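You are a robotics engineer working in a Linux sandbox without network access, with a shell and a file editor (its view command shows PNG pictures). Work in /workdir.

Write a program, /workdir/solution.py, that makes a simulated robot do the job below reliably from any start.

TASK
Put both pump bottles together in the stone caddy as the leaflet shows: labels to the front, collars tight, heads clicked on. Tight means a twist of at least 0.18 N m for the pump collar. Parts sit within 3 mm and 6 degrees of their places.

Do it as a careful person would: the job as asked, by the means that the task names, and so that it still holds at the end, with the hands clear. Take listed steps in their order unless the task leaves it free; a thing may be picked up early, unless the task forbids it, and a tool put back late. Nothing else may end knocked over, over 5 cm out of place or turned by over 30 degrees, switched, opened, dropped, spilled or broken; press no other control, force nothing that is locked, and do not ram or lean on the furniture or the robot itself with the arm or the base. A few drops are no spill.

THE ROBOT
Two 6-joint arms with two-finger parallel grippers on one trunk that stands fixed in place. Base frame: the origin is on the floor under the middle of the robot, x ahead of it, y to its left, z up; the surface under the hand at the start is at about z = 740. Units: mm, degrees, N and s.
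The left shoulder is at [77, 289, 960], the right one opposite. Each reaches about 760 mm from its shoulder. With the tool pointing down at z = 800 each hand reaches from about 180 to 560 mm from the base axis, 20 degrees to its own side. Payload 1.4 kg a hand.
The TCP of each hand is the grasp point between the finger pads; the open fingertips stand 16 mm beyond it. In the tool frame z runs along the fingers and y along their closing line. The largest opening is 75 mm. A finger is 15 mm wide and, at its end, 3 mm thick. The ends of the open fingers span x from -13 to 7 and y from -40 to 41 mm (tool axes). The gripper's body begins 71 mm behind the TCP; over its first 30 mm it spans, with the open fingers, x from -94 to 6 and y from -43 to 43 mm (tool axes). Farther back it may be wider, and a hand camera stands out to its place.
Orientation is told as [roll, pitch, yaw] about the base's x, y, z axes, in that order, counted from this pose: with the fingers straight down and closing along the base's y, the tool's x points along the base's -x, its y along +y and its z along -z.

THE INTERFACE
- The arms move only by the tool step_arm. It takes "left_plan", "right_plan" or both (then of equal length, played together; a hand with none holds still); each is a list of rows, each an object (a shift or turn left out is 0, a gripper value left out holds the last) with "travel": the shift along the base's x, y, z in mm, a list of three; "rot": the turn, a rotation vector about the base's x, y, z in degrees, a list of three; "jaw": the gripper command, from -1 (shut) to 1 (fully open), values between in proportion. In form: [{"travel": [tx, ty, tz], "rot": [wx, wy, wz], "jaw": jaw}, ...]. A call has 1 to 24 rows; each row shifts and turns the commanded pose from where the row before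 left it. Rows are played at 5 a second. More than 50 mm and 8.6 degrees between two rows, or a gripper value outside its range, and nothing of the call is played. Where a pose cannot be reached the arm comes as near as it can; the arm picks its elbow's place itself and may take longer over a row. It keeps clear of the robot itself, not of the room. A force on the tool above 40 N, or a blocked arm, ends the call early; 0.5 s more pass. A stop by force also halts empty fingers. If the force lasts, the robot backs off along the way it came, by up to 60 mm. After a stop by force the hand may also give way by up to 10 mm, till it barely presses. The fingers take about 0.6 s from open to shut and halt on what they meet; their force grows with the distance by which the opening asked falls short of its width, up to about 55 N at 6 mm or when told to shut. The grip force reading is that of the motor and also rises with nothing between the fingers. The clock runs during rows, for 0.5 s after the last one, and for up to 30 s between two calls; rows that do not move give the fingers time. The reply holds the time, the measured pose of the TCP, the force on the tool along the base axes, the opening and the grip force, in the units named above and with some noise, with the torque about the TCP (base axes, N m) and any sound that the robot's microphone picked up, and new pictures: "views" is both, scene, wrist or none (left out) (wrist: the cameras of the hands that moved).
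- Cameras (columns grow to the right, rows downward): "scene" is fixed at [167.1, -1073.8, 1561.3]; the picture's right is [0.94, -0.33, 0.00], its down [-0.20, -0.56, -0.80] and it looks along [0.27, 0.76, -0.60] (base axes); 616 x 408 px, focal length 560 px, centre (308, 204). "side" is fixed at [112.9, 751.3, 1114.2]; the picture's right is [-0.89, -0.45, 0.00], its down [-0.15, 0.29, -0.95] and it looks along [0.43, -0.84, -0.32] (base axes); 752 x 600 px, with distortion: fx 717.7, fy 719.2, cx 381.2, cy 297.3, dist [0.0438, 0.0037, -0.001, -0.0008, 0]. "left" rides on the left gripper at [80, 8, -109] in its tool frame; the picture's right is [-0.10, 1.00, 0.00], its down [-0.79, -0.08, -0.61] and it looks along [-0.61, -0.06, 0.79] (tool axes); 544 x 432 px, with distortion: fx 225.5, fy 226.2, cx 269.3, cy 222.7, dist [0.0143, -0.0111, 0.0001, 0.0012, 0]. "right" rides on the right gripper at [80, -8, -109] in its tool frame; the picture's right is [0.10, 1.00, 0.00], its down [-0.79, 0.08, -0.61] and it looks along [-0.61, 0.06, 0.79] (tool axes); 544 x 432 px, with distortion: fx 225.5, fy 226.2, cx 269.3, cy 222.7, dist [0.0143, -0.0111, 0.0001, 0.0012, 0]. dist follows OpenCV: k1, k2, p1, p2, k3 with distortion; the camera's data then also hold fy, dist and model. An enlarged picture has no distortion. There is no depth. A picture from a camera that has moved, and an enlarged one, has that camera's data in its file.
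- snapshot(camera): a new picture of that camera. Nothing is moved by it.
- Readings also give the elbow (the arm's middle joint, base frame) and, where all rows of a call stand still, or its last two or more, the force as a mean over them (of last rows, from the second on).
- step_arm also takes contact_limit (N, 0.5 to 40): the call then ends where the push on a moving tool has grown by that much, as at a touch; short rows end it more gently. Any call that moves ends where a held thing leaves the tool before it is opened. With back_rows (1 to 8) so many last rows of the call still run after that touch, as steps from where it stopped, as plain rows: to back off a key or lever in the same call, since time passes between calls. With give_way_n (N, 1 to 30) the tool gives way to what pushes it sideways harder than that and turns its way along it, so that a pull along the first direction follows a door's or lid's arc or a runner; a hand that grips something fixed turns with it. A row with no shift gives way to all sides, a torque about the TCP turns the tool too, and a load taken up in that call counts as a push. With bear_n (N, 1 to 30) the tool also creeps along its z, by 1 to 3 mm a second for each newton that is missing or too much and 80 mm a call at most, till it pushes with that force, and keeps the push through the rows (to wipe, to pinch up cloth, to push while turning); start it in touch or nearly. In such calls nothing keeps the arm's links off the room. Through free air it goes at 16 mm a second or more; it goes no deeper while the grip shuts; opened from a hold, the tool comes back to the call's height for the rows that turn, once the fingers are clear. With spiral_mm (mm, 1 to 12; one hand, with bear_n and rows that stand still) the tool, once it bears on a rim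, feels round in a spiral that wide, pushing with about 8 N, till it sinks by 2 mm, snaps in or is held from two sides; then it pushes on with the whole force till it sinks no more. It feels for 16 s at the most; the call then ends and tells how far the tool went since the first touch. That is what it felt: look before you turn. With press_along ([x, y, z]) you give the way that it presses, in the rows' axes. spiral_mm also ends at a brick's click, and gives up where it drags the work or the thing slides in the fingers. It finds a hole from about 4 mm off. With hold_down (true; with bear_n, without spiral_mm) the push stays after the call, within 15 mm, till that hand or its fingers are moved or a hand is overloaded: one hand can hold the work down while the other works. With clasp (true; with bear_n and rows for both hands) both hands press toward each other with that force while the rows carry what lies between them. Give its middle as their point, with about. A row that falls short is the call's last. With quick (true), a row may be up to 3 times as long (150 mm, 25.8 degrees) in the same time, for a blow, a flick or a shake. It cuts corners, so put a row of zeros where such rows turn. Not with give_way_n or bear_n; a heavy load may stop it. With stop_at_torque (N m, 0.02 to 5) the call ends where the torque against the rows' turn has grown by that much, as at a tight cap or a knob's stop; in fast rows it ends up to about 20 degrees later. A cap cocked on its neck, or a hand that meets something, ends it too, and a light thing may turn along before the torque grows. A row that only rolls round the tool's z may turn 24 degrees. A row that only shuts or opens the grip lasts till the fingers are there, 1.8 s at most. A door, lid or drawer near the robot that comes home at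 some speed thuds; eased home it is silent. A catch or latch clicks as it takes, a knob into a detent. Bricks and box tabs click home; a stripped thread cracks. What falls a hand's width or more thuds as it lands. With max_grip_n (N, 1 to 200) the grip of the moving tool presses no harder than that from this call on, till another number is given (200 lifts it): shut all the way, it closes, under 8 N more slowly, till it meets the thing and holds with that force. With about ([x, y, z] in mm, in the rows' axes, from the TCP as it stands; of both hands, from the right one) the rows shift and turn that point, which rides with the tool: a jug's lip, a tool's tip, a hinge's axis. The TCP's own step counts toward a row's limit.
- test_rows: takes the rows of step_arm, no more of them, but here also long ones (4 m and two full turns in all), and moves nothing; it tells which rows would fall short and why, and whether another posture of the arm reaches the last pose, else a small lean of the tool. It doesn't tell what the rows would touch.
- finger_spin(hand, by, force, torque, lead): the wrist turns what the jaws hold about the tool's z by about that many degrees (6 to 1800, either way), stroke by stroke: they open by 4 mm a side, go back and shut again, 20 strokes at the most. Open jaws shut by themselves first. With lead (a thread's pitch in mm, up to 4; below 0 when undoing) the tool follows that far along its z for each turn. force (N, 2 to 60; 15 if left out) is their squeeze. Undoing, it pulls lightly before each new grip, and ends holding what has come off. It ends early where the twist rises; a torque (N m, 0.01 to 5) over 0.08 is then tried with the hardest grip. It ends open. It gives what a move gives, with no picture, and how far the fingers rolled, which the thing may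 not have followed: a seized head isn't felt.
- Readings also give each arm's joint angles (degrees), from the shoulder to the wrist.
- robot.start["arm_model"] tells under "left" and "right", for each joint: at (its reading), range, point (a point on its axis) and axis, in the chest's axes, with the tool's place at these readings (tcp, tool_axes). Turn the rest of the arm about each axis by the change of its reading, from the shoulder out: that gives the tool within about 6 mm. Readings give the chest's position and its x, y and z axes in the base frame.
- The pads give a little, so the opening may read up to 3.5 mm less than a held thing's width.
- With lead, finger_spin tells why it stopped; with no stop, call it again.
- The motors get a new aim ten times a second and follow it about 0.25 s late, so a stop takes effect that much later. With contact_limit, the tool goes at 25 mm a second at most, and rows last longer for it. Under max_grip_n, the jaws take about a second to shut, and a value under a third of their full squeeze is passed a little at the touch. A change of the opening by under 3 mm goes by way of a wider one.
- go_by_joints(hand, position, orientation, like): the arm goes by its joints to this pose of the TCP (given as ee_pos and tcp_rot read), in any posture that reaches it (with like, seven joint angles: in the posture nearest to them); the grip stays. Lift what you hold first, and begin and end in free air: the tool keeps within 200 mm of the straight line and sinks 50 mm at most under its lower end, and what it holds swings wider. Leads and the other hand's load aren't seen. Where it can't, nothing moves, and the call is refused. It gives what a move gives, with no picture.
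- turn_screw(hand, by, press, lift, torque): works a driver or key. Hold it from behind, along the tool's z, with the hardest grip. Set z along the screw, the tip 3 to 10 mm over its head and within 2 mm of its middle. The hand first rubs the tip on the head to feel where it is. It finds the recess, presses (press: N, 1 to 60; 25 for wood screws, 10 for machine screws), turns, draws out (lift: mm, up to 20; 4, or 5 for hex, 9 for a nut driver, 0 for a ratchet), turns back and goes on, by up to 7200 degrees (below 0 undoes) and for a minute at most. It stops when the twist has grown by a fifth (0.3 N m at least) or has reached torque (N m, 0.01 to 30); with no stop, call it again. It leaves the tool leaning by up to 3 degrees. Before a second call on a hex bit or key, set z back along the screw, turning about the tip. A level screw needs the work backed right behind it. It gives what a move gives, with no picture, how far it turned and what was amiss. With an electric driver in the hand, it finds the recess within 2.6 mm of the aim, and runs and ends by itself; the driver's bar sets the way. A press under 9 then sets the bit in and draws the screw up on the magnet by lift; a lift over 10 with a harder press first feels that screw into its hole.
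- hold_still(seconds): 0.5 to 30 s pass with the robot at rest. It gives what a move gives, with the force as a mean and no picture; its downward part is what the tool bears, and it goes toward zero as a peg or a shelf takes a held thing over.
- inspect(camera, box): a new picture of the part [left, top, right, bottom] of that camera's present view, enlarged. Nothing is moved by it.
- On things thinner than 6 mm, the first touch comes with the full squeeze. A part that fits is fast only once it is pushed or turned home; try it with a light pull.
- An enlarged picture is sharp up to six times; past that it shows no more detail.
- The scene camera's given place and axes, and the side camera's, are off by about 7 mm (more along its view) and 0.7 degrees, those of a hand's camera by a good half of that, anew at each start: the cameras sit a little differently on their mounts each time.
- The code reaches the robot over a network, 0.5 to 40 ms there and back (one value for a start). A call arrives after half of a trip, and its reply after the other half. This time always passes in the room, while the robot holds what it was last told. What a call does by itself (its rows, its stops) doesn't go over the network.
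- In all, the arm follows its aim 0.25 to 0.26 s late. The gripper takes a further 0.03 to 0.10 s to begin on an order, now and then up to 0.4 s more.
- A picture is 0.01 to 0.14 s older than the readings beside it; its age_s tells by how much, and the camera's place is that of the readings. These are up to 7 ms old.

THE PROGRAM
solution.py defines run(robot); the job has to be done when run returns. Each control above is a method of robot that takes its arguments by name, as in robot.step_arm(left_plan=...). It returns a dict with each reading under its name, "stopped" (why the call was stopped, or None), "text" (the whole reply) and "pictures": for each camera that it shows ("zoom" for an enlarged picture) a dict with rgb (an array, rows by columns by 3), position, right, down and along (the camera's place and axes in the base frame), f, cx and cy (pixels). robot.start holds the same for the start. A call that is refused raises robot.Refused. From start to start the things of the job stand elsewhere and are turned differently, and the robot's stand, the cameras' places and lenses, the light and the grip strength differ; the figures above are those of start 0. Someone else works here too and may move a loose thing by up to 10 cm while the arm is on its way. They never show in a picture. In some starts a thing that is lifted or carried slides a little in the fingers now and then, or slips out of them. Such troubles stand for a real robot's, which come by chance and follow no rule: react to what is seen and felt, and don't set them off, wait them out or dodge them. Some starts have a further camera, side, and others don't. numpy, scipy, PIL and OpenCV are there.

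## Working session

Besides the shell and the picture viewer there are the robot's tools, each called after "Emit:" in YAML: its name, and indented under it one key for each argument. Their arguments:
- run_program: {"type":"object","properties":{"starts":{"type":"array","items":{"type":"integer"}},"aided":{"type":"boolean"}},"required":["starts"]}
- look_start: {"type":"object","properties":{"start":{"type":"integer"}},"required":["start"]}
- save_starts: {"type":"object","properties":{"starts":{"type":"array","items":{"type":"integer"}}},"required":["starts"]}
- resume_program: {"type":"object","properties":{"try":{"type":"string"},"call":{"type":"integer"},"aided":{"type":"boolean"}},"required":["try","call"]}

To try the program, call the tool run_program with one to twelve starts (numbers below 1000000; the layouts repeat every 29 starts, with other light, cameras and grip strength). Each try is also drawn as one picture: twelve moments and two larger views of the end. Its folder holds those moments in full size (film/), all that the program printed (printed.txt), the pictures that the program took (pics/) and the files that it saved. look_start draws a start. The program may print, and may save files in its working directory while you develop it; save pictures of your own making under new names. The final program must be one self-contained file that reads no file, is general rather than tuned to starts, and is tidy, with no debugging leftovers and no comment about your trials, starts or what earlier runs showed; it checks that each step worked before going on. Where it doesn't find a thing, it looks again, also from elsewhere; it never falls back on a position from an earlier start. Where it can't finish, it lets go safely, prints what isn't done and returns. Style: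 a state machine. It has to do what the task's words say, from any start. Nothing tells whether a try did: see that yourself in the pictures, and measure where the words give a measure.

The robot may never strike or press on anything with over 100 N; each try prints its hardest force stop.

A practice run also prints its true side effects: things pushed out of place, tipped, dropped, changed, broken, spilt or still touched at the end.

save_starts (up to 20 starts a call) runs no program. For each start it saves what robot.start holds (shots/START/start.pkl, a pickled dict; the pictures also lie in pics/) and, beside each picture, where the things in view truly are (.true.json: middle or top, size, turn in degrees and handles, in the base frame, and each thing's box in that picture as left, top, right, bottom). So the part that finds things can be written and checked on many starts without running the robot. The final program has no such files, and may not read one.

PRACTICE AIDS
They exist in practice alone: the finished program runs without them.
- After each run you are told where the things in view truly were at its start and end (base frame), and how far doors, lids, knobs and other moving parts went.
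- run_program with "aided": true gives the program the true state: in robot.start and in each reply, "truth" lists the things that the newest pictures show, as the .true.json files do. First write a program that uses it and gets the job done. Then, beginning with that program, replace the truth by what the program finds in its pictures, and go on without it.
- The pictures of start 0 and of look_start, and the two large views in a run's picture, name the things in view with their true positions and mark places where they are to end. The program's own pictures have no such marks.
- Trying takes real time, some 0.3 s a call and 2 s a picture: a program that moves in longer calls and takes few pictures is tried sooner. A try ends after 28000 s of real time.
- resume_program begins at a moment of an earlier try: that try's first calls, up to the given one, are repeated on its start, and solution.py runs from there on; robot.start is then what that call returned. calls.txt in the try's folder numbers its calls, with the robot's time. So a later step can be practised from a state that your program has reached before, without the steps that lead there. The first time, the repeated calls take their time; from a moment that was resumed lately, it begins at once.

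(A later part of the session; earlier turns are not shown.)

```bash
cd /workdir; grep -n -B30 -A6 SETBACK runs/052_start4059/log.txt | cut -c1-190
```

```text
509-[264 t250 c43]     right 12 rows [-0.2  0.4 -8.8]  -> [494.6 -61.3 888.3] F [0.5 0.8 1.2] T [0.01, 0.04, 0.01] gap 30.9 55.0  right joints allow a turn about the tool's z of: [70.0, -170
510-[265 t252 c43]     right 12 rows [-0.1  0.  -9. ]  -> [494.3 -60.8 879.3] F [ 0.  -0.9  2. ] T [-0.02, 0.02, 0.01] gap 30.9 55.1  right joints allow a turn about the tool's z of: [70.0, 
511-[266 t255 c43]     right 12 rows [-0.1  0.  -8. ]  -> [494.6 -60.7 871.1] F [-0.8 -0.7  0. ] T [-0.01, 0.04, -0.01] gap 30.9 54.9  right joints allow a turn about the tool's z of: [70.0,
512-[267 t256 c43]     right 1 rows [0 0 0]  -> [493.9 -62.  869.9] F [ 0.1  0.4 -1.4] T [0.01, -0.04, -0.02] gap 43.7 0.1  right joints allow a turn about the tool's z of: [70.0, -170.0]
513-[268 t258 c43]     right 4 rows [-0.5 -1.  40.4]  -> [493.9 -63.4 908.5] F [-0.7 -0.7 -0.7] T [0.0, -0.03, 0.01] gap 43.7 0.0  right joints allow a turn about the tool's z of: [70.0, -17
514-[268 t258 c43] == confirm
515-[271 t258 c43]   fit 150 right amber m0.76 s0.37 x1 step [-0.5  0.7 -0.1  0.1  0.2  0.1] scale 3.6
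516-[271 t258 c43]        amber at [495.6 -55.3 802.2] tilt 0.6 yaw -75.5
517-[271 t258 c43]   fit 151 scene amber m0.78 s0.41 x0 step [ 1.4 -0.6  1.  -0.1 -0.   0.2] scale 2.3
518-[271 t258 c43]        amber at [495.7 -55.2 802.3] tilt 0.6 yaw -75.4
519-[271 t258 c43]   LETTERS amber scene [True, False, None, None] 
520-[271 t258 c43]   fit 152 side amber m0.77 s0.42 x1 step [-0.8  1.1 -0.2  0.1 -0.1 -0.1] scale 2.6
521-[271 t258 c43]        amber at [495.7 -55.3 802.3] tilt 0.6 yaw -75.4
522-[271 t258 c43]   LETTERS amber side [True, False, None, None] 
523-[271 t258 c43]   fit 153 right barrel m0.89 s0.25 x0 step [ 0.4 -0.3  0.5 -0.1 -0.2  0.2] scale 3.5
524-[271 t258 c43]   fit 154 scene barrel m0.93 s0.35 x0 step [ 0.3 -0.2  0.2  0.2 -0.3  0. ] scale 2.4
525-[271 t258 c44]   fit 155 side barrel m0.79 s0.33 x1 step [ 2.6  0.2 -1.3 -0.4  0.6 -0. ] scale 2.6
526-[271 t258 c44]   fit 156 right barrel m0.89 s0.25 x0 step [ 0.4 -0.3  0.5 -0.1 -0.2  0.2] scale 3.5
527-[271 t258 c44]        barrel at [496.  -55.1 815.8] tilt 0.4 yaw 54.2
528-[271 t258 c44]   fit 157 scene barrel m0.96 s0.36 x0 step [ 0.8  0.3 -0.6  0.2 -0.2 -0. ] scale 2.4
529-[271 t258 c44]        barrel at [496.2 -55.2 815.6] tilt 0.4 yaw 54.2
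530-[271 t258 c44]   fit 158 side barrel m0.81 s0.33 x1 step [ 6.5  1.7 -2.5 -0.2  0.3 -0. ] scale 2.6
531-[271 t258 c44]        barrel at [496.2 -55.3 815.4] tilt 0.5 yaw 54.1
532-[271 t258 c44] SEAT barrel [  0.2   0.4  14.2   0.   -0.2 129.6] tilt 0.13 False
533-[271 t258 c44] == choose
534-[271 t258 c46] MOVE spring green right hold 0 cost 0.11 final True lean 18.0 from [344. -78. 753.] to [ 522. -156.] pick [ 38.  30. 118.  19.  10.  38.]
535-[271 t258 c46] == approach
536-[272 t263 c46]     right 9 rows [-150.9  -23.3 -100.8]  -> [344.1 -85.9 812.1] F [1.2 1.2 1.3] T [-0.04, 0.01, -0.04] gap 30.9 0.0  right joints allow a turn about the tool's z of: [80.0
537-[273 t263 c46]   fit 159 right spring m0.38 s1.00 x11 step [-4.1 -4.7  1.1 -0.2  0.2 -0.7] scale 7.7
538-[274 t263 c47]   fit 160 right spring m0.00 s1.00 x0 step [ 2.2 -6.2 -8.  -0.5 -0.2  0.1] scale 4.7
539:[274 t263 c47] SETBACK approach the spring is not where it was
540-[274 t263 c47] == recover
541-[276 t265 c47]     right 1 rows [0 0 0]  -> [344.  -85.9 812.1] F [-0.6 -0.1  0.3] T [0.0, -0.01, 0.02] gap 30.9 0.1  right joints allow a turn about the tool's z of: [80.0, -160.0]
542-[277 t267 c47]     right 4 rows [ 0.2  0.2 39.8]  -> [344.3 -86.1 851.1] F [-0.9  0.1 -1.6] T [0.0, -0.04, 0.02] gap 30.9 0.1  right joints allow a turn about the tool's z of: [80.0, -16
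543-[278 t267 c47]   fit 161 right caddy m1.00 s0.43 x0 step [ 1.3  0.4  2.   0.3 -0.3 -0.2] scale 2.0
544-[278 t267 c47]        caddy at [ 509.2 -105.4  755.6] tilt 0.1 yaw -75.6
545-[279 t267 c47]   fit 162 scene caddy m1.00 s0.42 x0 step [-1.2  0.4 -0.6 -0.1  0.1  0.1] scale 2.4
--
853-[378 t377 c81]        piston at [ 521.6 -157.1  880.2] tilt 0.2 yaw 64.1
854-[378 t377 c81] SEAT piston [  0.7  -0.2 108.   -0.2  -0.1 139.9] tilt 0.16 False
855-[378 t377 c81] == choose
856-[378 t377 c82] MOVE piston amber right hold 0 cost 0.61 final True lean 30.0 from [ 615. -206.  764.] to [495. -56.] pick [  7.  59.  64.  29.  -9. -16.]
857-[378 t377 c82] == approach
858-[379 t381 c82]     right 14 rows [  94.1  -49.5 -115.2]  -> [ 616.8 -217.6  821.9] F [-9.3  0.  -0.3] T [-0.07, -0.08, 0.03] gap 25.1 0.0  right joints allow a turn about the tool's z of
859-[380 t381 c82]   fit 314 right piston m0.98 s1.00 x1 step [ 0.   0.3 -0.8  0.1  0.1  0.4] scale 6.3
860-[380 t381 c82]        piston at [ 615.3 -206.3  763.9] tilt 0.0 yaw 6.8
861-[381 t382 c82]     right 2 rows [ -1.5  -0.1 -13.6]  -> [ 613.6 -217.5  808.8] F [-0.7  0.8  0. ] T [-0.01, 0.08, -0.03] gap 25.1 0.0  right joints allow a turn about the tool's z of: [1
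862-[382 t384 c82]     right 3 rows [  0.1  -0.1 -26. ]  -> [ 613.2 -217.6  782.6] F [ 0.4 -0.1  1.9] T [0.0, 0.01, 0.0] gap 25.1 0.1  right joints allow a turn about the tool's z of: [140.0
863-[383 t384 c82]   fit 315 right piston m0.95 s1.00 x1 step [ 0.7  0.6 -0.1 -0.   0.  -0.2] scale 6.7
864-[383 t384 c82]        piston at [ 615.5 -205.9  763.9] tilt 0.0 yaw 6.6
865-[384 t384 c82]     right 1 rows [ 0.6  0.5 -3.4]  -> [ 612.9 -217.1  779. ] F [0.4 0.  1.7] T [-0.05, 0.03, -0.01] gap 25.1 0.0  right joints allow a turn about the tool's z of: [130.0, 
866-[385 t385 c82]     right 1 rows [ 0.5 -0.  -0.2]  -> [ 612.7 -216.7  778. ] F [0.8 0.  0.9] T [-0.01, 0.05, -0.02] gap 25.1 0.0  right joints allow a turn about the tool's z of: [130.0, 
867-[385 t385 c82] == grasp
868-[386 t386 c82]     right 1 rows [0 0 0] {'max_grip_n': 25} -> [ 613.1 -217.2  777.4] F [1.9 0.9 1.9] T [-0.02, 0.04, -0.02] gap 10.0 27.0  right joints allow a turn about the tool's z of
869-[387 t388 c82]     right 4 rows [-0.6 -0.3 39.1]  -> [ 612.9 -216.8  814.6] F [ 0.5  0.3 -0.6] T [0.0, -0.03, -0.01] gap 10.0 26.9  right joints allow a turn about the tool's z of: [130.
870-[388 t388 c82]   fit 316 right piston m0.90 s0.62 x1 step [ 0.8  0.6  0.  -0.3  0.6  0. ] scale 6.2
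871-[388 t388 c82]        piston at [ 616.  -205.1  801.8] tilt 0.7 yaw 6.6
872-[388 t388 c82] == carry
873-[389 t392 c82]     right 15 rows [-118.9  152.6  110.8]  -> [493.5 -64.3 927.9] F [0.7 1.1 1.9] T [0.04, 0.01, 0.03] gap 10.0 26.6  right joints allow a turn about the tool's z of: [70.0
874-[390 t392 c82]   fit 317 right piston m0.95 s0.62 x0 step [ 0.3  0.2 -0.3 -0.2  0.4 -0.4] scale 6.3
875-[390 t392 c82]        piston at [497.4 -55.7 913.4] tilt 1.4 yaw -35.7
876-[390 t392 c82] == insert
877-[391 t392 c82]     right 1 rows [-1.7  0.5 -4.7]  -> [489.9 -64.3 920.7] F [5.8 4.9 0.3] T [0.04, 0.07, 0.01] gap 10.0 27.3  right joints allow a turn about the tool's z of: [70.0, -170.
878-[392 t392 c82]   fit 318 right amber m0.87 s0.10 x3 step [ 0.3  2.3  1.4  0.1  0.  -0.4] scale 4.2
879-[392 t392 c82]        amber at [497.  -55.6 802.4] tilt 0.5 yaw -75.8
880-[392 t392 c82]   fit 319 right barrel m0.42 s0.28 x1 step [ 0.   0.  -0.2 -0.2  0.1 -0.1] scale 4.2
881-[392 t392 c82]   fit 320 right piston m0.91 s0.62 x0 step [ 0.   0.  -0.1 -0.1  0.3 -0.2] scale 5.3
882-[392 t392 c82]        piston at [493.4 -55.9 905.2] tilt 1.5 yaw -35.7
883:[392 t392 c82] SETBACK insert the barrel is not seen where it should be
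884-[392 t392 c82] == recover
885-[394 t394 c82]     right 1 rows [0 0 0]  -> [489.5 -64.6 920.2] F [-1.1 -1.2 -1.3] T [0.0, 0.0, -0.01] gap 10.0 26.7  right joints allow a turn about the tool's z of: [70.0, -170.0]
886-[395 t395 c82]     right 3 rows [-0.3 -0.  19.7]  -> [489.4 -65.3 938.9] F [ 1.3  0.4 -0.1] T [0.05, -0.06, 0.03] gap 10.0 26.8  right joints allow a turn about the tool's z of: [70.0, -
887-[396 t395 c83]   fit 321 right caddy m0.92 s0.43 x1 step [-0.2 -1.9 -0.1 -0.3 -0.2  0.3] scale 2.2
888-[396 t395 c83]        caddy at [ 508.5 -105.6  755.7] tilt 0.1 yaw -75.5
889-[397 t395 c83]   fit 322 scene caddy m1.00 s0.44 x1 step [-0.9  1.2 -0.6 -0.1 -0.   0.1] scale 2.4
```

```bash
cd /workdir; dev/B; python dev/lint.py | grep -v "unused local" | head; grep -c "" solution.py
```

```text
2864 lines
unused globals {'run'}
attrs never stored ['as_rotvec', 'equations', 'as_matrix', '_replace', 'from_matrix', 'neighbors', 'Refused', 'simplices', 'from_euler', 'step_arm', 'go_by_joints', 'nsimplex', 'snapshot', 'inspect', 'as_euler']
attrs never loaded []
lines 2754 >120: 0 >130: 0 max 120
2864
```

Emit:
run_program:
  starts: [4049,5017,5019,5020,5022,5025,5026,5029,5030,5033,5034,5036]

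```text
start 4049: the program ran to its end; ended at 941 s after 773 calls; force stops 0; side effects: none; picture: runs/053_start4049/film.png
truly, at the start (base frame, mm): stone caddy middle [600.0, -12.0, 756.0], turned -94.0 degrees; hand wash bottle middle [760.0, 59.0, 794.0], turned -57.0 degrees; pump barrel middle [544.0, -216.0, 752.0], turned 69.0 degrees; pump spring middle [471.0, -97.0, 753.0], turned 173.0 degrees; pump piston middle [710.0, -97.0, 764.0], turned -151.0 degrees; dish soap bottle middle [663.0, 255.0, 794.0], turned -114.0 degrees; pump barrel middle [554.0, -405.0, 752.0], turned 179.0 degrees; pump spring middle [757.0, -319.0, 753.0], turned 158.0 degrees; pump piston middle [416.0, -138.0, 764.0], turned -106.0 degrees; pump collar middle [436.0, -25.0, 755.0], turned -12.0 degrees; pump head middle [555.0, 262.0, 752.0], turned -110.0 degrees; pump collar middle [494.0, 179.0, 755.0], turned 24.0 degrees; pump head middle [445.0, 314.0, 752.0], turned -59.0 degrees
truly, at the end (base frame, mm): stone caddy middle [600.0, -12.0, 756.0], turned -94.0 degrees; hand wash bottle middle [603.0, 40.0, 802.0], turned -95.0 degrees; pump barrel middle [596.0, -64.0, 815.0], turned 73.0 degrees; pump spring middle [595.0, -64.0, 843.0], turned -164.0 degrees; pump piston middle [596.0, -64.0, 880.0], turned 151.0 degrees; dish soap bottle middle [596.0, -64.0, 802.0], turned -95.0 degrees; pump barrel middle [603.0, 40.0, 815.0], turned 136.0 degrees; pump spring middle [604.0, 39.0, 843.0], turned 101.0 degrees; pump piston middle [603.0, 40.0, 880.0], turned -134.0 degrees; pump collar middle [596.0, -64.0, 858.0], turned -108.0 degrees; pump head middle [586.0, -63.0, 906.0], turned -95.0 degrees; pump collar middle [603.0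, 40.0, 858.0], turned 16.0 degrees; pump head middle [593.0, 40.0, 906.0], turned -94.0 degrees
Setback in approach: the stand is not between the fingers.
Setback in approach: the spring is not where it was.
Both pump bottles are put together.

start 5017: the program ran to its end; ended at 737 s after 549 calls; force stops 0; side effects: none; picture: runs/053_start5017/film.png
truly, at the start (base frame, mm): stone caddy middle [503.0, -45.0, 756.0], turned -111.0 degrees; hand wash bottle middle [620.0, 161.0, 794.0], turned -94.0 degrees; pump barrel middle [330.0, -395.0, 751.0], turned -19.0 degrees; pump spring middle [547.0, -380.0, 753.0], turned 36.0 degrees; pump piston middle [497.0, -222.0, 764.0], turned 51.0 degrees; dish soap bottle middle [575.0, 246.0, 794.0], turned -108.0 degrees; pump barrel middle [344.0, -174.0, 752.0], turned 158.0 degrees; pump spring middle [696.0, -201.0, 753.0], turned -99.0 degrees; pump piston middle [694.0, -71.0, 764.0], turned 157.0 degrees; pump collar middle [323.0, 46.0, 755.0], turned -71.0 degrees; pump head middle [487.0, 177.0, 752.0], turned 162.0 degrees; pump collar middle [380.0, 134.0, 755.0], turned -58.0 degrees; pump head middle [388.0, 331.0, 752.0], turned -85.0 degrees; pump stand middle [572.0, -265.0, 778.0], turned -90.0 degrees
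truly, at the end (base frame, mm): stone caddy middle [503.0, -45.0, 756.0], turned -111.0 degrees; hand wash bottle middle [522.0, 3.0, 802.0], turned -112.0 degrees; pump barrel middle [522.0, 3.0, 815.0], turned 90.0 degrees; pump spring middle [521.0, 3.0, 843.0], turned 14.0 degrees; pump piston middle [522.0, 3.0, 880.0], turned 42.0 degrees; dish soap bottle middle [485.0, -93.0, 802.0], turned -112.0 degrees; pump barrel middle [484.0, -93.0, 815.0], turned 68.0 degrees; pump spring middle [484.0, -93.0, 843.0], turned -53.0 degrees; pump piston middle [485.0, -93.0, 880.0], turned 85.0 degrees; pump collar middle [522.0, 3.0, 858.0], turned -146.0 degrees; pump head middle [475.0, -90.0, 906.0], turned -111.0 degrees; pump collar middle [485.0, -93.0, 858.0], turned -133.0 degrees; pump head middle [512.0, 7.0, 906.0], turned -111.0 degrees; pump stand middle [572.0, -265.0, 778.0], turned -90.0 degrees
Both pump bottles are put together.

start 5019: the program ran to its end; ended at 807 s after 611 calls; force stops 0; side effects: none; picture: runs/053_start5019/film.png
truly, at the start (base frame, mm): stone caddy middle [521.0, -40.0, 756.0], turned -95.0 degrees; hand wash bottle middle [498.0, 114.0, 794.0], turned -58.0 degrees; pump barrel middle [509.0, -424.0, 752.0], turned 115.0 degrees; pump spring middle [317.0, -153.0, 753.0], turned -68.0 degrees; pump piston middle [499.0, -198.0, 764.0], turned -121.0 degrees; dish soap bottle middle [645.0, 193.0, 794.0], turned -63.0 degrees; pump barrel middle [394.0, -159.0, 751.0], turned -14.0 degrees; pump spring middle [617.0, 3.0, 753.0], turned 69.0 degrees; pump piston middle [671.0, -201.0, 764.0], turned -8.0 degrees; pump collar middle [321.0, 49.0, 755.0], turned -84.0 degrees; pump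 head middle [410.0, 271.0, 752.0], turned 163.0 degrees; pump collar middle [349.0, 183.0, 755.0], turned -100.0 degrees; pump head middle [537.0, 350.0, 752.0], turned -55.0 degrees; pump stand middle [572.0, -265.0, 778.0], turned -90.0 degrees
truly, at the end (base frame, mm): stone caddy middle [521.0, -40.0, 756.0], turned -95.0 degrees; hand wash bottle middle [525.0, 12.0, 802.0], turned -96.0 degrees; pump barrel middle [516.0, -92.0, 815.0], turned 67.0 degrees; pump spring middle [526.0, 13.0, 843.0], turned -98.0 degrees; pump piston middle [526.0, 12.0, 880.0], turned -148.0 degrees; dish soap bottle middle [516.0, -92.0, 802.0], turned -96.0 degrees; pump barrel middle [526.0, 12.0, 815.0], turned -90.0 degrees; pump spring middle [517.0, -92.0, 843.0], turned 67.0 degrees; pump piston middle [517.0, -92.0, 880.0], turned -33.0 degrees; pump collar middle [525.0, 12.0, 858.0], turned -99.0 degrees; pump head middle [506.0, -91.0, 907.0], turned -96.0 degrees; pump collar middle [516.0, -92.0, 858.0], turned -159.0 degrees; pump head middle [515.0, 13.0, 906.0], turned -95.0 degrees; pump stand middle [572.0, -265.0, 778.0], turned -90.0 degrees
Setback in carry: the right arm was stopped: stopped in row 17 (right hand): the held thing left the tool; the commanded pose is now the measured one.
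Both pump bottles are put together.

start 5020: the program ran to its end; ended at 773 s after 580 calls; force stops 0; side effects: none; picture: runs/053_start5020/film.png
truly, at the start (base frame, mm): stone caddy middle [436.0, -164.0, 756.0], turned -100.0 degrees; hand wash bottle middle [540.0, 73.0, 794.0], turned -48.0 degrees; pump barrel middle [704.0, -369.0, 752.0], turned 164.0 degrees; pump spring middle [398.0, -343.0, 753.0], turned 76.0 degrees; pump piston middle [556.0, -578.0, 764.0], turned 12.0 degrees; dish soap bottle middle [583.0, 197.0, 794.0], turned -106.0 degrees; pump barrel middle [354.0, -462.0, 751.0], turned 18.0 degrees; pump spring middle [291.0, -450.0, 753.0], turned -45.0 degrees; pump piston middle [348.0, -345.0, 764.0], turned -124.0 degrees; pump collar middle [398.0, -10.0, 755.0], turned -117.0 degrees; pump head middle [327.0, 97.0, 752.0], turned -51.0 degrees; pump collar middle [422.0, 69.0, 755.0], turned -59.0 degrees; pump head middle [350.0, 211.0, 752.0], turned -81.0 degrees; pump stand middle [572.0, -365.0, 778.0], turned -90.0 degrees
truly, at the end (base frame, mm): stone caddy middle [436.0, -164.0, 756.0], turned -100.0 degrees; hand wash bottle middle [445.0, -113.0, 802.0], turned -101.0 degrees; pump barrel middle [445.0, -113.0, 815.0], turned 3.0 degrees; pump spring middle [445.0, -115.0, 843.0], turned 70.0 degrees; pump piston middle [427.0, -216.0, 880.0], turned -48.0 degrees; dish soap bottle middle [427.0, -216.0, 802.0], turned -102.0 degrees; pump barrel middle [427.0, -216.0, 815.0], turned 39.0 degrees; pump spring middle [426.0, -215.0, 843.0], turned 92.0 degrees; pump piston middle [445.0, -113.0, 880.0], turned -150.0 degrees; pump collar middle [445.0, -113.0, 858.0], turned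 -118.0 degrees; pump head middle [435.0, -112.0, 906.0], turned -100.0 degrees; pump collar middle [427.0, -216.0, 858.0], turned -149.0 degrees; pump head middle [416.0, -214.0, 906.0], turned -100.0 degrees; pump stand middle [572.0, -365.0, 778.0], turned -90.0 degrees
Both pump bottles are put together.

start 5022: the program ran to its end; ended at 805 s after 617 calls; force stops 0; side effects: none; picture: runs/053_start5022/film.png
truly, at the start (base frame, mm): stone caddy middle [550.0, -92.0, 756.0], turned -70.0 degrees; hand wash bottle middle [492.0, 79.0, 794.0], turned 7.0 degrees; pump barrel middle [608.0, -444.0, 752.0], turned 49.0 degrees; pump spring middle [481.0, -345.0, 753.0], turned 129.0 degrees; pump piston middle [408.0, -219.0, 764.0], turned -96.0 degrees; dish soap bottle middle [668.0, 198.0, 794.0], turned 111.0 degrees; pump barrel middle [407.0, -159.0, 752.0], turned 117.0 degrees; pump spring middle [662.0, -137.0, 753.0], turned 104.0 degrees; pump piston middle [365.0, -402.0, 764.0], turned 44.0 degrees; pump collar middle [381.0, -43.0, 755.0], turned 155.0 degrees; pump head middle [494.0, 185.0, 752.0], turned -60.0 degrees; pump collar middle [412.0, 124.0, 755.0], turned 112.0 degrees; pump head middle [447.0, 315.0, 752.0], turned -112.0 degrees; pump stand middle [622.0, -315.0, 778.0], turned -90.0 degrees
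truly, at the end (base frame, mm): stone caddy middle [550.0, -92.0, 756.0], turned -70.0 degrees; hand wash bottle middle [532.0, -43.0, 802.0], turned -71.0 degrees; pump barrel middle [568.0, -141.0, 815.0], turned 32.0 degrees; pump spring middle [532.0, -43.0, 843.0], turned 103.0 degrees; pump piston middle [533.0, -43.0, 880.0], turned -114.0 degrees; dish soap bottle middle [568.0, -141.0, 802.0], turned -70.0 degrees; pump barrel middle [533.0, -43.0, 815.0], turned 173.0 degrees; pump spring middle [567.0, -140.0, 843.0], turned 135.0 degrees; pump piston middle [568.0, -141.0, 880.0], turned -11.0 degrees; pump collar middle [568.0, -141.0, 858.0], turned 126.0 degrees; pump head middle [558.0, -144.0, 906.0], turned -70.0 degrees; pump collar middle [532.0, -43.0, 858.0], turned 33.0 degrees; pump head middle [523.0, -47.0, 906.0], turned -70.0 degrees; pump stand middle [622.0, -315.0, 778.0], turned -90.0 degrees
Both pump bottles are put together.

start 5025: the program ran to its end; ended at 737 s after 550 calls; force stops 0; side effects: none; picture: runs/053_start5025/film.png
truly, at the start (base frame, mm): stone caddy middle [466.0, -25.0, 756.0], turned 172.0 degrees; hand wash bottle middle [521.0, 123.0, 794.0], turned -59.0 degrees; pump barrel middle [443.0, -374.0, 751.0], turned 57.0 degrees; pump spring middle [451.0, -182.0, 753.0], turned 83.0 degrees; pump piston middle [575.0, -158.0, 764.0], turned 86.0 degrees; dish soap bottle middle [572.0, 242.0, 794.0], turned -110.0 degrees; pump barrel middle [335.0, -335.0, 751.0], turned 152.0 degrees; pump spring middle [507.0, -165.0, 753.0], turned -143.0 degrees; pump piston middle [317.0, -227.0, 764.0], turned -19.0 degrees; pump collar middle [333.0, 92.0, 755.0], turned -64.0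 degrees; pump head middle [430.0, 216.0, 752.0], turned 120.0 degrees; pump collar middle [343.0, 170.0, 755.0], turned -59.0 degrees; pump head middle [344.0, 331.0, 752.0], turned -123.0 degrees; pump stand middle [572.0, -265.0, 778.0], turned -90.0 degrees
truly, at the end (base frame, mm): stone caddy middle [466.0, -25.0, 756.0], turned 172.0 degrees; hand wash bottle middle [518.0, -32.0, 802.0], turned 171.0 degrees; pump barrel middle [415.0, -18.0, 815.0], turned -180.0 degrees; pump spring middle [517.0, -31.0, 843.0], turned -178.0 degrees; pump piston middle [518.0, -32.0, 880.0], turned 130.0 degrees; dish soap bottle middle [415.0, -18.0, 802.0], turned 170.0 degrees; pump barrel middle [518.0, -32.0, 815.0], turned 175.0 degrees; pump spring middle [414.0, -18.0, 843.0], turned -158.0 degrees; pump piston middle [414.0, -18.0, 880.0], turned 13.0 degrees; pump collar middle [415.0, -18.0, 858.0], turned -113.0 degrees; pump head middle [519.0, -22.0, 906.0], turned 173.0 degrees; pump collar middle [518.0, -32.0, 858.0], turned -69.0 degrees; pump head middle [416.0, -8.0, 906.0], turned 172.0 degrees; pump stand middle [572.0, -265.0, 778.0], turned -90.0 degrees
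Both pump bottles are put together.

start 5026: the program ran to its end; ended at 775 s after 607 calls; force stops 0; side effects: none; picture: runs/053_start5026/film.png
truly, at the start (base frame, mm): stone caddy middle [514.0, -137.0, 756.0], turned -94.0 degrees; hand wash bottle middle [650.0, 68.0, 794.0], turned -49.0 degrees; pump barrel middle [505.0, -426.0, 752.0], turned -121.0 degrees; pump spring middle [363.0, -125.0, 753.0], turned 5.0 degrees; pump piston middle [628.0, -188.0, 764.0], turned -141.0 degrees; dish soap bottle middle [555.0, 156.0, 794.0], turned -70.0 degrees; pump barrel middle [369.0, -391.0, 751.0], turned 18.0 degrees; pump spring middle [599.0, -109.0, 753.0], turned -177.0 degrees; pump piston middle [412.0, -158.0, 764.0], turned -42.0 degrees; pump collar middle [401.0, 7.0, 755.0], turned -54.0 degrees; pump head middle [474.0, 189.0, 752.0], turned -157.0 degrees; pump collar middle [440.0, 105.0, 755.0], turned -50.0 degrees; pump head middle [579.0, 287.0, 752.0], turned -84.0 degrees; pump stand middle [622.0, -365.0, 778.0], turned -90.0 degrees
truly, at the end (base frame, mm): stone caddy middle [514.0, -137.0, 756.0], turned -94.0 degrees; hand wash bottle middle [517.0, -85.0, 802.0], turned -94.0 degrees; pump barrel middle [510.0, -189.0, 815.0], turned 174.0 degrees; pump spring middle [518.0, -84.0, 843.0], turned -93.0 degrees; pump piston middle [511.0, -190.0, 880.0], turned 140.0 degrees; dish soap bottle middle [511.0, -189.0, 802.0], turned -94.0 degrees; pump barrel middle [518.0, -85.0, 815.0], turned 55.0 degrees; pump spring middle [511.0, -189.0, 843.0], turned 77.0 degrees; pump piston middle [518.0, -86.0, 880.0], turned -52.0 degrees; pump collar middle [511.0, -189.0, 858.0], turned -99.0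 degrees; pump head middle [500.0, -188.0, 905.0], turned -95.0 degrees; pump collar middle [517.0, -85.0, 858.0], turned -85.0 degrees; pump head middle [507.0, -85.0, 906.0], turned -93.0 degrees; pump stand middle [622.0, -365.0, 778.0], turned -90.0 degrees
Setback in approach: the collar is not where it was.
Both pump bottles are put together.

start 5029: the program ran to its end; ended at 734 s after 568 calls; force stops 0; side effects: none; picture: runs/053_start5029/film.png
truly, at the start (base frame, mm): stone caddy middle [488.0, -163.0, 756.0], turned -89.0 degrees; hand wash bottle middle [627.0, -37.0, 794.0], turned -96.0 degrees; pump barrel middle [377.0, -396.0, 752.0], turned -176.0 degrees; pump spring middle [325.0, -591.0, 753.0], turned 92.0 degrees; pump piston middle [363.0, -237.0, 764.0], turned -159.0 degrees; dish soap bottle middle [649.0, 114.0, 794.0], turned -93.0 degrees; pump barrel middle [643.0, -251.0, 752.0], turned -85.0 degrees; pump spring middle [483.0, -303.0, 753.0], turned 56.0 degrees; pump piston middle [649.0, -308.0, 764.0], turned 20.0 degrees; pump collar middle [336.0, -65.0, 755.0], turned 40.0 degrees; pump head middle [451.0, 28.0, 752.0], turned -124.0 degrees; pump collar middle [336.0, 46.0, 755.0], turned -55.0 degrees; pump head middle [427.0, 198.0, 752.0], turned -117.0 degrees; pump stand middle [572.0, -415.0, 778.0], turned -90.0 degrees
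truly, at the end (base frame, mm): stone caddy middle [488.0, -163.0, 756.0], turned -89.0 degrees; hand wash bottle middle [487.0, -111.0, 802.0], turned -90.0 degrees; pump barrel middle [490.0, -215.0, 815.0], turned 22.0 degrees; pump spring middle [491.0, -215.0, 843.0], turned -88.0 degrees; pump piston middle [490.0, -215.0, 880.0], turned 143.0 degrees; dish soap bottle middle [489.0, -215.0, 802.0], turned -91.0 degrees; pump barrel middle [487.0, -111.0, 815.0], turned 57.0 degrees; pump spring middle [486.0, -112.0, 843.0], turned -176.0 degrees; pump piston middle [487.0, -112.0, 880.0], turned -12.0 degrees; pump collar middle [489.0, -215.0, 858.0], turned 10.0 degrees; pump head middle [479.0, -215.0, 906.0], turned -89.0 degrees; pump collar middle [487.0, -111.0, 858.0], turned -167.0 degrees; pump head middle [477.0, -112.0, 906.0], turned -88.0 degrees; pump stand middle [572.0, -415.0, 778.0], turned -90.0 degrees
Both pump bottles are put together.

start 5030: the program ran to its end; ended at 760 s after 594 calls; force stops 0; side effects: none; picture: runs/053_start5030/film.png
truly, at the start (base frame, mm): stone caddy middle [388.0, 32.0, 756.0], turned 155.0 degrees; hand wash bottle middle [433.0, 211.0, 794.0], turned -94.0 degrees; pump barrel middle [526.0, 226.0, 752.0], turned 47.0 degrees; pump spring middle [443.0, -144.0, 753.0], turned -78.0 degrees; pump piston middle [424.0, -313.0, 764.0], turned -139.0 degrees; dish soap bottle middle [585.0, 320.0, 794.0], turned -136.0 degrees; pump barrel middle [380.0, -218.0, 752.0], turned -94.0 degrees; pump spring middle [459.0, -96.0, 753.0], turned -84.0 degrees; pump piston middle [316.0, -98.0, 764.0], turned -3.0 degrees; pump collar middle [344.0, 163.0, 755.0], turned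 -76.0 degrees; pump head middle [431.0, 295.0, 752.0], turned 32.0 degrees; pump collar middle [327.0, 269.0, 755.0], turned -62.0 degrees; pump head middle [384.0, 376.0, 752.0], turned -115.0 degrees; pump stand middle [522.0, -215.0, 778.0], turned -90.0 degrees
truly, at the end (base frame, mm): stone caddy middle [388.0, 32.0, 756.0], turned 155.0 degrees; hand wash bottle middle [436.0, 10.0, 802.0], turned 154.0 degrees; pump barrel middle [341.0, 53.0, 815.0], turned 63.0 degrees; pump spring middle [341.0, 54.0, 843.0], turned 21.0 degrees; pump piston middle [341.0, 53.0, 880.0], turned 49.0 degrees; dish soap bottle middle [341.0, 53.0, 802.0], turned 153.0 degrees; pump barrel middle [436.0, 10.0, 815.0], turned -165.0 degrees; pump spring middle [436.0, 10.0, 843.0], turned -154.0 degrees; pump piston middle [436.0, 10.0, 880.0], turned 41.0 degrees; pump collar middle [436.0, 10.0, 858.0], turned -123.0 degrees; pump head middle [346.0, 63.0, 907.0], turned 155.0 degrees; pump collar middle [341.0, 53.0, 858.0], turned 178.0 degrees; pump head middle [440.0, 20.0, 907.0], turned 155.0 degrees; pump stand middle [522.0, -215.0, 778.0], turned -90.0 degrees
Setback in carry: the right arm was stopped: stopped in row 13 (right hand): the held thing left the tool; the commanded pose is now the measured one.
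Both pump bottles are put together.

start 5033: the program ran to its end; ended at 776 s after 590 calls; force stops 0; side effects: none; picture: runs/053_start5033/film.png
truly, at the start (base frame, mm): stone caddy middle [475.0, -58.0, 756.0], turned 171.0 degrees; hand wash bottle middle [533.0, 92.0, 794.0], turned -119.0 degrees; pump barrel middle [664.0, -385.0, 752.0], turned 168.0 degrees; pump spring middle [585.0, -190.0, 753.0], turned 56.0 degrees; pump piston middle [326.0, -370.0, 764.0], turned -49.0 degrees; dish soap bottle middle [511.0, 190.0, 794.0], turned -94.0 degrees; pump barrel middle [533.0, -470.0, 752.0], turned 104.0 degrees; pump spring middle [308.0, -170.0, 753.0], turned 170.0 degrees; pump piston middle [457.0, -416.0, 764.0], turned -117.0 degrees; pump collar middle [413.0, 59.0, 755.0], turned 20.0 degrees; pump head middle [527.0, 261.0, 752.0], turned -94.0 degrees; pump collar middle [324.0, 159.0, 755.0], turned -106.0 degrees; pump head middle [488.0, 350.0, 752.0], turned -60.0 degrees; pump stand middle [572.0, -315.0, 778.0], turned -90.0 degrees
truly, at the end (base frame, mm): stone caddy middle [475.0, -58.0, 756.0], turned 171.0 degrees; hand wash bottle middle [526.0, -67.0, 802.0], turned 170.0 degrees; pump barrel middle [526.0, -66.0, 815.0], turned 160.0 degrees; pump spring middle [425.0, -50.0, 843.0], turned 167.0 degrees; pump piston middle [526.0, -66.0, 880.0], turned 10.0 degrees; dish soap bottle middle [423.0, -50.0, 802.0], turned 169.0 degrees; pump barrel middle [424.0, -50.0, 815.0], turned 166.0 degrees; pump spring middle [526.0, -67.0, 843.0], turned 119.0 degrees; pump piston middle [423.0, -50.0, 880.0], turned -63.0 degrees; pump collar middle [526.0, -67.0, 858.0], turned 9.0 degrees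; pump head middle [425.0, -40.0, 906.0], turned 170.0 degrees; pump collar middle [423.0, -50.0, 858.0], turned 171.0 degrees; pump head middle [528.0, -56.0, 906.0], turned 170.0 degrees; pump stand middle [572.0, -315.0, 778.0], turned -90.0 degrees
Both pump bottles are put together.

start 5034: the program ran to its end; ended at 746 s after 580 calls; force stops 0; side effects: none; picture: runs/053_start5034/film.png
truly, at the start (base frame, mm): stone caddy middle [470.0, 30.0, 756.0], turned -159.0 degrees; hand wash bottle middle [522.0, 192.0, 794.0], turned 163.0 degrees; pump barrel middle [640.0, 56.0, 752.0], turned -29.0 degrees; pump spring middle [522.0, -109.0, 753.0], turned -113.0 degrees; pump piston middle [441.0, -286.0, 764.0], turned 115.0 degrees; dish soap bottle middle [580.0, 309.0, 794.0], turned -129.0 degrees; pump barrel middle [421.0, -201.0, 752.0], turned 165.0 degrees; pump spring middle [461.0, -109.0, 753.0], turned 169.0 degrees; pump piston middle [629.0, -360.0, 764.0], turned -99.0 degrees; pump collar middle [358.0, 177.0, 755.0], turned -113.0 degrees; pump head middle [459.0, 301.0, 752.0], turned -102.0 degrees; pump collar middle [388.0, 271.0, 755.0], turned -107.0 degrees; pump head middle [468.0, 384.0, 752.0], turned -65.0 degrees; pump stand middle [572.0, -215.0, 778.0], turned -90.0 degrees
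truly, at the end (base frame, mm): stone caddy middle [470.0, 30.0, 756.0], turned -159.0 degrees; hand wash bottle middle [519.0, 48.0, 802.0], turned -160.0 degrees; pump barrel middle [422.0, 10.0, 815.0], turned 87.0 degrees; pump spring middle [520.0, 49.0, 843.0], turned -40.0 degrees; pump piston middle [519.0, 48.0, 880.0], turned 134.0 degrees; dish soap bottle middle [422.0, 11.0, 802.0], turned -161.0 degrees; pump barrel middle [519.0, 49.0, 815.0], turned 64.0 degrees; pump spring middle [422.0, 10.0, 843.0], turned 176.0 degrees; pump piston middle [422.0, 10.0, 880.0], turned -140.0 degrees; pump collar middle [519.0, 48.0, 858.0], turned -155.0 degrees; pump head middle [418.0, 20.0, 906.0], turned -159.0 degrees; pump collar middle [422.0, 11.0, 858.0], turned 133.0 degrees; pump head middle [515.0, 58.0, 906.0], turned -160.0 degrees; pump stand middle [572.0, -215.0, 778.0], turned -90.0 degrees
Both pump bottles are put together.

start 5036: the program ran to its end; ended at 764 s after 586 calls; force stops 0; side effects: none; picture: runs/053_start5036/film.png
truly, at the start (base frame, mm): stone caddy middle [427.0, -218.0, 756.0], turned -101.0 degrees; hand wash bottle middle [537.0, -65.0, 794.0], turned 84.0 degrees; pump barrel middle [599.0, -220.0, 752.0], turned 110.0 degrees; pump spring middle [542.0, -508.0, 753.0], turned 127.0 degrees; pump piston middle [321.0, -433.0, 764.0], turned -21.0 degrees; dish soap bottle middle [460.0, 78.0, 794.0], turned 148.0 degrees; pump barrel middle [411.0, -490.0, 752.0], turned 161.0 degrees; pump spring middle [509.0, -436.0, 753.0], turned 50.0 degrees; pump piston middle [555.0, -582.0, 764.0], turned -175.0 degrees; pump collar middle [380.0, -41.0, 755.0], turned 60.0 degrees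; pump head middle [440.0, 169.0, 752.0], turned -102.0 degrees; pump collar middle [353.0, 112.0, 755.0], turned 142.0 degrees; pump head middle [330.0, 254.0, 752.0], turned -89.0 degrees; pump stand middle [572.0, -365.0, 778.0], turned -90.0 degrees
truly, at the end (base frame, mm): stone caddy middle [427.0, -218.0, 756.0], turned -101.0 degrees; hand wash bottle middle [437.0, -167.0, 802.0], turned -102.0 degrees; pump barrel middle [418.0, -269.0, 815.0], turned 16.0 degrees; pump spring middle [436.0, -167.0, 843.0], turned -151.0 degrees; pump piston middle [437.0, -167.0, 880.0], turned 157.0 degrees; dish soap bottle middle [418.0, -269.0, 802.0], turned -102.0 degrees; pump barrel middle [437.0, -167.0, 815.0], turned 38.0 degrees; pump spring middle [419.0, -269.0, 843.0], turned 11.0 degrees; pump piston middle [418.0, -269.0, 880.0], turned 141.0 degrees; pump collar middle [437.0, -167.0, 858.0], turned 96.0 degrees; pump head middle [427.0, -165.0, 906.0], turned -101.0 degrees; pump collar middle [418.0, -269.0, 858.0], turned -33.0 degrees; pump head middle [408.0, -267.0, 906.0], turned -101.0 degrees; pump stand middle [572.0, -365.0, 778.0], turned -90.0 degrees
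Both pump bottles are put together.
```

```bash
cd /workdir; grep -n "caddy" runs/053_start4049/log.txt | head -14 | cut -c1-150; grep KNOWN runs/053_start4049/log.txt | head -3;  grep -n -E "MOVE|SETBACK" runs/053_start4049/log.txt | cut -c1-170 | head -30; grep -n -B16 -A2 "SETBACK" runs/053_start4049/log.txt | cut -c1-170 | head -60
```

```text
6:[5 t3 c7]   blob scene grey [590. -12.] 2919 [('caddy', 15642, 0)]
7:[5 t3 c7]   fit 3 scene caddy m1.00 s1.00 x0 step [ 2.   0.9  2.2  0.2 -0.  -0. ] scale 1.9
8:[5 t3 c7]        caddy at [587.9 -11.2 755.5] tilt 0.0 yaw 85.7
12:[7 t3 c7]   blob scene grey [286. 294.] 3165 [('caddy', 7089, 0), ('barrel', 1598, 83)]
46:[19 t3 c13]   blob side grey [ 615. -123.] 3036 [('caddy', 10419, 0), ('collar', 1487, 0), ('spring', 383, 0)]
47:[19 t3 c13]   fit 16 side caddy m0.95 s0.99 x3 step [39.4 21.5 13.6 -0.4  0.4  0.3] scale 2.4
48:[19 t3 c13]        caddy at [615.7 -47.6 755.5] tilt 0.1 yaw 85.1
76:[34 t19 c16]   blob left grey [548.  67.] 5347 [('caddy', 8442, 0), ('collar', 1765, 0)]
77:[34 t19 c16]   fit 29 left caddy m0.09 s1.00 x7 step [-1.1  0.8 -6.4 -2.5 -3.2  3.7] scale 1.0
109:[61 t32 c26]   fit 41 left caddy m0.22 s1.00 x2 step [-1.1 -0.7  1.4  0.3 -0.3  1. ] scale 2.1
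134:[75 t39 c30]   blob right grey [555. -31.] 1869 [('caddy', 11428, 0)]
135:[75 t39 c30]   fit 52 right caddy m0.92 s1.00 x18 step [-2.9 -1.7  0.  -0.9 -1.1  3.6] scale 2.0
136:[75 t39 c30]        caddy at [592.1 -14.1 755.5] tilt 0.1 yaw -93.7
154:[86 t46 c35]   fit 60 right caddy m1.00 s1.00 x1 step [ 1.1 -2.7  3.7 -0.1  0.2  0. ] scale 2.1
[88 t46 c39] KNOWN {'spring': 1} lea[995  33]t3 cad[595 -14]t3 sta[ 666 -267]t3 gre[658 255]t3 amb[756  58]t3 bar[ 537 -218]t3 col[487 180]t3 col[429 -26]t3 hea[438 315]t3 bar[ 548 -407]t3 hea[549 263]t3 pis[704 -98]t3 pis[ 409 -139]t3 spr[465 -98]t3
[95 t56 c43] KNOWN {} lea[995  33]t3 cad[595 -14]t3 sta[ 667 -266]t3 gre[658 255]t3 amb[756  58]t3 bar[ 538 -218]t3 col[488 179]t3 col[429 -26]t3 hea[438 315]t3 bar[ 548 -407]t3 hea[549 263]t3 pis[705 -97]t3 pis[ 409 -139]t3 spr[466 -98]t3 spr[ 753 -320]t1
[120 t78 c48] KNOWN {'spring': 1} lea[995  33]t3 cad[596 -13]t3 sta[ 669 -267]t3 gre[660 255]t3 amb[758  59]t3 bar[ 540 -218]t3 col[489 179]t3 col[431 -26]t3 hea[440 315]t3 bar[ 550 -407]t3 hea[551 263]t3 pis[706 -97]t3 pis[ 411 -140]t3 spr[467 -98]t3
173:[95 t56 c45] MOVE stand amber right hold 0 cost 13.77 final False lean 36.0 from [ 668. -267.  778.] to [ 630. -467.] pick [ 4. 66. 46. 34.  3.  0.]
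187:[106 t75 c45] SETBACK approach the stand is not between the fingers
223:[130 t93 c56] MOVE stand amber right hold 0 cost 16.15 final False lean 42.0 from [ 670. -267.  778.] to [ 630. -467.] pick [ 4. 60. 58. 22.  2. -1.]
261:[155 t127 c59] MOVE spring amber right hold 2 cost 7.2 final False lean 56.0 from [ 754. -323.  753.] to [450.  53.] pick [-1. 82. 34. 10.  3. -2.]
284:[170 t141 c61] MOVE spring amber right hold 2 cost 2.21 final False lean 56.03 from [ 754. -323.  792.] to [450.  53.] pick [-2. 76. 37. 13. -1. -5.]
303:[182 t156 c66] MOVE amber amber left hold 0 cost 2.37 final True lean 78.0 from [758.  59. 794.] to [600.  39.] pick [-18.  73.  54. -27.   7.  -2.]
370:[215 t191 c71] MOVE stand green right hold 0 cost 4.83 final False lean 42.0 from [ 632. -468.  778.] to [ 669. -267.] pick [-13.  57.  64.  21.  11.   9.]
413:[233 t215 c75] MOVE stand green right hold 0 cost 4.83 final False lean 42.0 from [ 687. -271.  794.] to [ 669. -267.] pick [  4.  51.  96. -34.   5.  -1.]
415:[233 t215 c75] MOVE stand green right hold 0 cost 10.43 final False lean 14.27 from [ 687. -271.  794.] to [ 669. -267.] pick [ 3. 58. 59. 24.  2. -0.]
432:[243 t227 c77] MOVE green green left hold 0 cost 0.48 final True lean 54.0 from [662. 257. 794.] to [595. -64.] pick [ 3. 53. 69. 14. 36. 33.]
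504:[279 t264 c87] MOVE barrel amber right hold 0 cost 0.7 final True lean 60.0 from [ 553. -406.  752.] to [602.  40.] pick [  6.  66.  61.  52.  24. -86.]
573:[308 t306 c95] MOVE barrel green right hold 0 cost 2.2 final False lean 126.0 from [ 542. -218.  752.] to [ 432. -357.] pick [12. 50. 91.  4. 22. 23.]
604:[327 t332 c99] MOVE barrel green right hold 0 cost 0.99 final True lean 63.0 from [ 449. -306.  752.] to [595. -64.] pick [ 19.  62.  69.  62.  23. -51.]
674:[358 t367 c104] MOVE spring amber left hold 0 cost 0.39 final True lean 42.0 from [452.  54. 753.] to [602.  39.] pick [-44.  49.  88.  33. -44. -83.]
784:[389 t404 c116] MOVE spring green right hold 0 cost 0.37 final True lean 42.0 from [471. -98. 753.] to [596. -64.] pick [ 17.  45.  97.  19. -37. -61.]
790:[393 t419 c118] SETBACK approach the spring is not where it was
810:[407 t423 c123] MOVE spring green right hold 0 cost 0.88 final True lean 42.0 from [ 521. -144.  753.] to [596. -64.] pick [ 26.  44. 100.   6.  28.  34.]
919:[438 t460 c140] MOVE piston amber left hold 0 cost 0.7 final True lean 42.0 from [ 415. -139.  764.] to [603.  40.] pick [-60.  59.  66.  27. -37. -54.]
994:[468 t503 c143] MOVE piston green right hold 0 cost 1.38 final True lean 58.0 from [710. -98. 764.] to [595. -64.] pick [ 14.  75.  48.   3. -14. -12.]
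1073:[501 t538 c147] MOVE collar amber left hold 0 cost 0.9 final True lean 42.0 from [493. 180. 755.] to [602.  40.] pick [-13.  35. 124. -21.  12.  14.]
1261:[603 t709 c154] MOVE collar green right hold 0 cost 1.01 final True lean 48.0 from [435. -27. 754.] to [594. -63.] pick [ 25.  47. 100.  12. -43. -60.]
1431:[699 t868 c157] MOVE head amber left hold 0 cost 0.37 final True lean 48.0 from [443. 315. 752.] to [602.  40.] pick [ -8.  29. 140. -33. -30. -31.]
1506:[731 t899 c160] MOVE head green left hold 0 cost 2.12 final True lean 48.0 from [554. 263. 752.] to [594. -64.] pick [  1.  43. 109. -15.  25.  25.]
171-[95 t56 c43] KNOWN {} lea[995  33]t3 cad[595 -14]t3 sta[ 667 -266]t3 gre[658 255]t3 amb[756  58]t3 bar[ 538 -218]t3 col[488 179]t3 col[429 -26]t3 hea[438 315]t3 bar[ 
172-[95 t56 c43] == choose
173-[95 t56 c45] MOVE stand amber right hold 0 cost 13.77 final False lean 36.0 from [ 668. -267.  778.] to [ 630. -467.] pick [ 4. 66. 46. 34.  3.  0.]
174-[95 t56 c45] == approach
175-[96 t66 c45]     left 19 rows [-334.3  453.    -6.9]  -> [ 234.5  332.2 1003. ] F [ 2.1 -0.8  1.8] T [0.04, -0.04, 0.0] gap 75.0 0.1  left joints allow a turn about t
176-[97 t69 c45]     right 12 rows [ 430.    69.4 -158.2]  -> [ 663.7 -259.   845.5] F [ 5.  -0.5 -0.6] T [0.03, 0.0, 0.04] gap 67.0 0.1  right joints allow a turn about 
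177-[98 t69 c45]   fit 64 right stand m1.00 s1.00 x4 step [-6.8 -3.8  6.4 -0.1  0.2 -0. ] scale 2.3
178-[98 t69 c45]        stand at [ 668.5 -267.3  777.9] tilt 0.1 yaw 89.9
179-[99 t71 c45]     right 2 rows [ 4.1 -7.3 -5.9]  -> [ 668.8 -267.6  838.7] F [-7.7 -1.2  0. ] T [0.0, -0.02, 0.03] gap 67.0 0.0  right joints allow a turn about the to
180-[100 t71 c45]   fit 65 right stand m0.35 s1.00 x8 step [-0.1 -3.2 -2.2 -0.1  0.  -0.1] scale 2.7
181-[101 t72 c45]     right 2 rows [-0.2 -0.1 -7.9]  -> [ 668.8 -268.1  832.3] F [-1.3  0.7  0.3] T [-0.02, 0.01, 0.0] gap 67.0 0.0  right joints allow a turn about the t
182-[102 t72 c45]     right 1 rows [-0.1  0.2 -0.5]  -> [ 667.5 -268.4  829.7] F [2.6 0.5 0.3] T [-0.04, 0.02, 0.0] gap 67.0 0.1  right joints allow a turn about the tool
183-[103 t73 c45]     right 1 rows [0.4 0.3 0.5]  -> [ 669.5 -267.7  831.1] F [-11.4  -0.8   0.1] T [0.02, -0.02, -0.01] gap 67.0 0.1  right joints allow a turn about the
184-[104 t74 c45]     right 1 rows [-0.4  0.1 -0. ]  -> [ 669.1 -267.9  830.8] F [ 1.4  0.7 -0.3] T [-0.01, 0.01, -0.04] gap 67.0 0.1  right joints allow a turn about the
185-[105 t75 c45]     right 3 rows [ -0.5  -0.2 -16.9]  -> [ 668.8 -267.6  814.6] F [-10.9  -0.7   1.2] T [0.03, -0.11, -0.08] gap 67.0 0.0  right joints allow a turn abo
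186-[106 t75 c45]   fit 66 right stand m1.00 s0.90 x32 step [ 0.4 -2.7  3.  -0.1 -0.   0.1] scale 2.6
187:[106 t75 c45] SETBACK approach the stand is not between the fingers
188-[106 t75 c45] == recover
189-[108 t77 c45]     right 1 rows [0 0 0]  -> [ 667.6 -267.9  814.1] F [1.  0.5 0.3] T [0.01, 0.03, 0.0] gap 67.0 0.0  right joints allow a turn about the tool's z of: [
--
774-[389 t404 c115]   fit 258 scene spring m0.22 s0.86 x10 step [-2.4  0.6 -2.7  0.5  1.3  0.2] scale 2.8
775-[389 t404 c115]   fit 259 side spring m0.07 s0.93 x1 step [-1.1  0.8 -1.2 -0.   0.1  0.1] scale 2.9
776-[389 t404 c115]   fit 260 left spring m0.00 s0.00 x0 step [0. 0. 0. 0. 0. 0.] scale 4.7
777-[389 t404 c115]   fit 261 scene spring m0.00 s0.00 x0 step [0. 0. 0. 0. 0. 0.] scale 2.7
778-[389 t404 c115]   fit 262 side spring m0.00 s0.00 x0 step [0. 0. 0. 0. 0. 0.] scale 2.9
779-[389 t404 c115]   fit 263 left spring m0.00 s0.00 x0 step [0. 0. 0. 0. 0. 0.] scale 4.7
780-[389 t404 c115]   fit 264 scene spring m0.00 s0.00 x0 step [0. 0. 0. 0. 0. 0.] scale 2.7
781-[389 t404 c115]   fit 265 side spring m0.00 s0.00 x0 step [0. 0. 0. 0. 0. 0.] scale 2.9
782-[389 t404 c115] SEAT spring [ 0.   0.  82.   0.   0.  59.9] tilt 0.0 False
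783-[389 t404 c115] == choose
784-[389 t404 c116] MOVE spring green right hold 0 cost 0.37 final True lean 42.0 from [471. -98. 753.] to [596. -64.] pick [ 17.  45.  97.  19. -37. -61.]
785-[389 t404 c116] == approach
786-[390 t415 c116]     left 13 rows [-362.2  299.3   63. ]  -> [ 234.9  328.8 1002.2] F [3.2 1.1 1.3] T [-0.01, 0.05, 0.02] gap 28.6 0.1  left joints allow a turn about 
787-[391 t419 c116]     right 14 rows [ 240.6  229.3 -198.3]  -> [ 474.6 -100.4  806.2] F [-3.4 -1.1  0.8] T [-0.02, 0.03, 0.01] gap 30.7 0.2  right joints allow a turn a
788-[392 t419 c117]   fit 266 right spring m0.13 s1.00 x7 step [ 3.4 -4.2 -0.1 -0.2 -0.1 -0.2] scale 7.9
789-[393 t419 c118]   fit 267 right spring m0.23 s1.00 x13 step [-8.5 25.8  9.4  0.8 -0.8 -0.8] scale 4.6
790:[393 t419 c118] SETBACK approach the spring is not where it was
791-[393 t419 c118] == recover
792-[395 t422 c118]     right 1 rows [0 0 0]  -> [ 473.4 -100.7  804.8] F [ 1.4  0.6 -1.2] T [0.0, 0.01, -0.03] gap 30.7 0.2  right joints allow a turn about the tool's z
```

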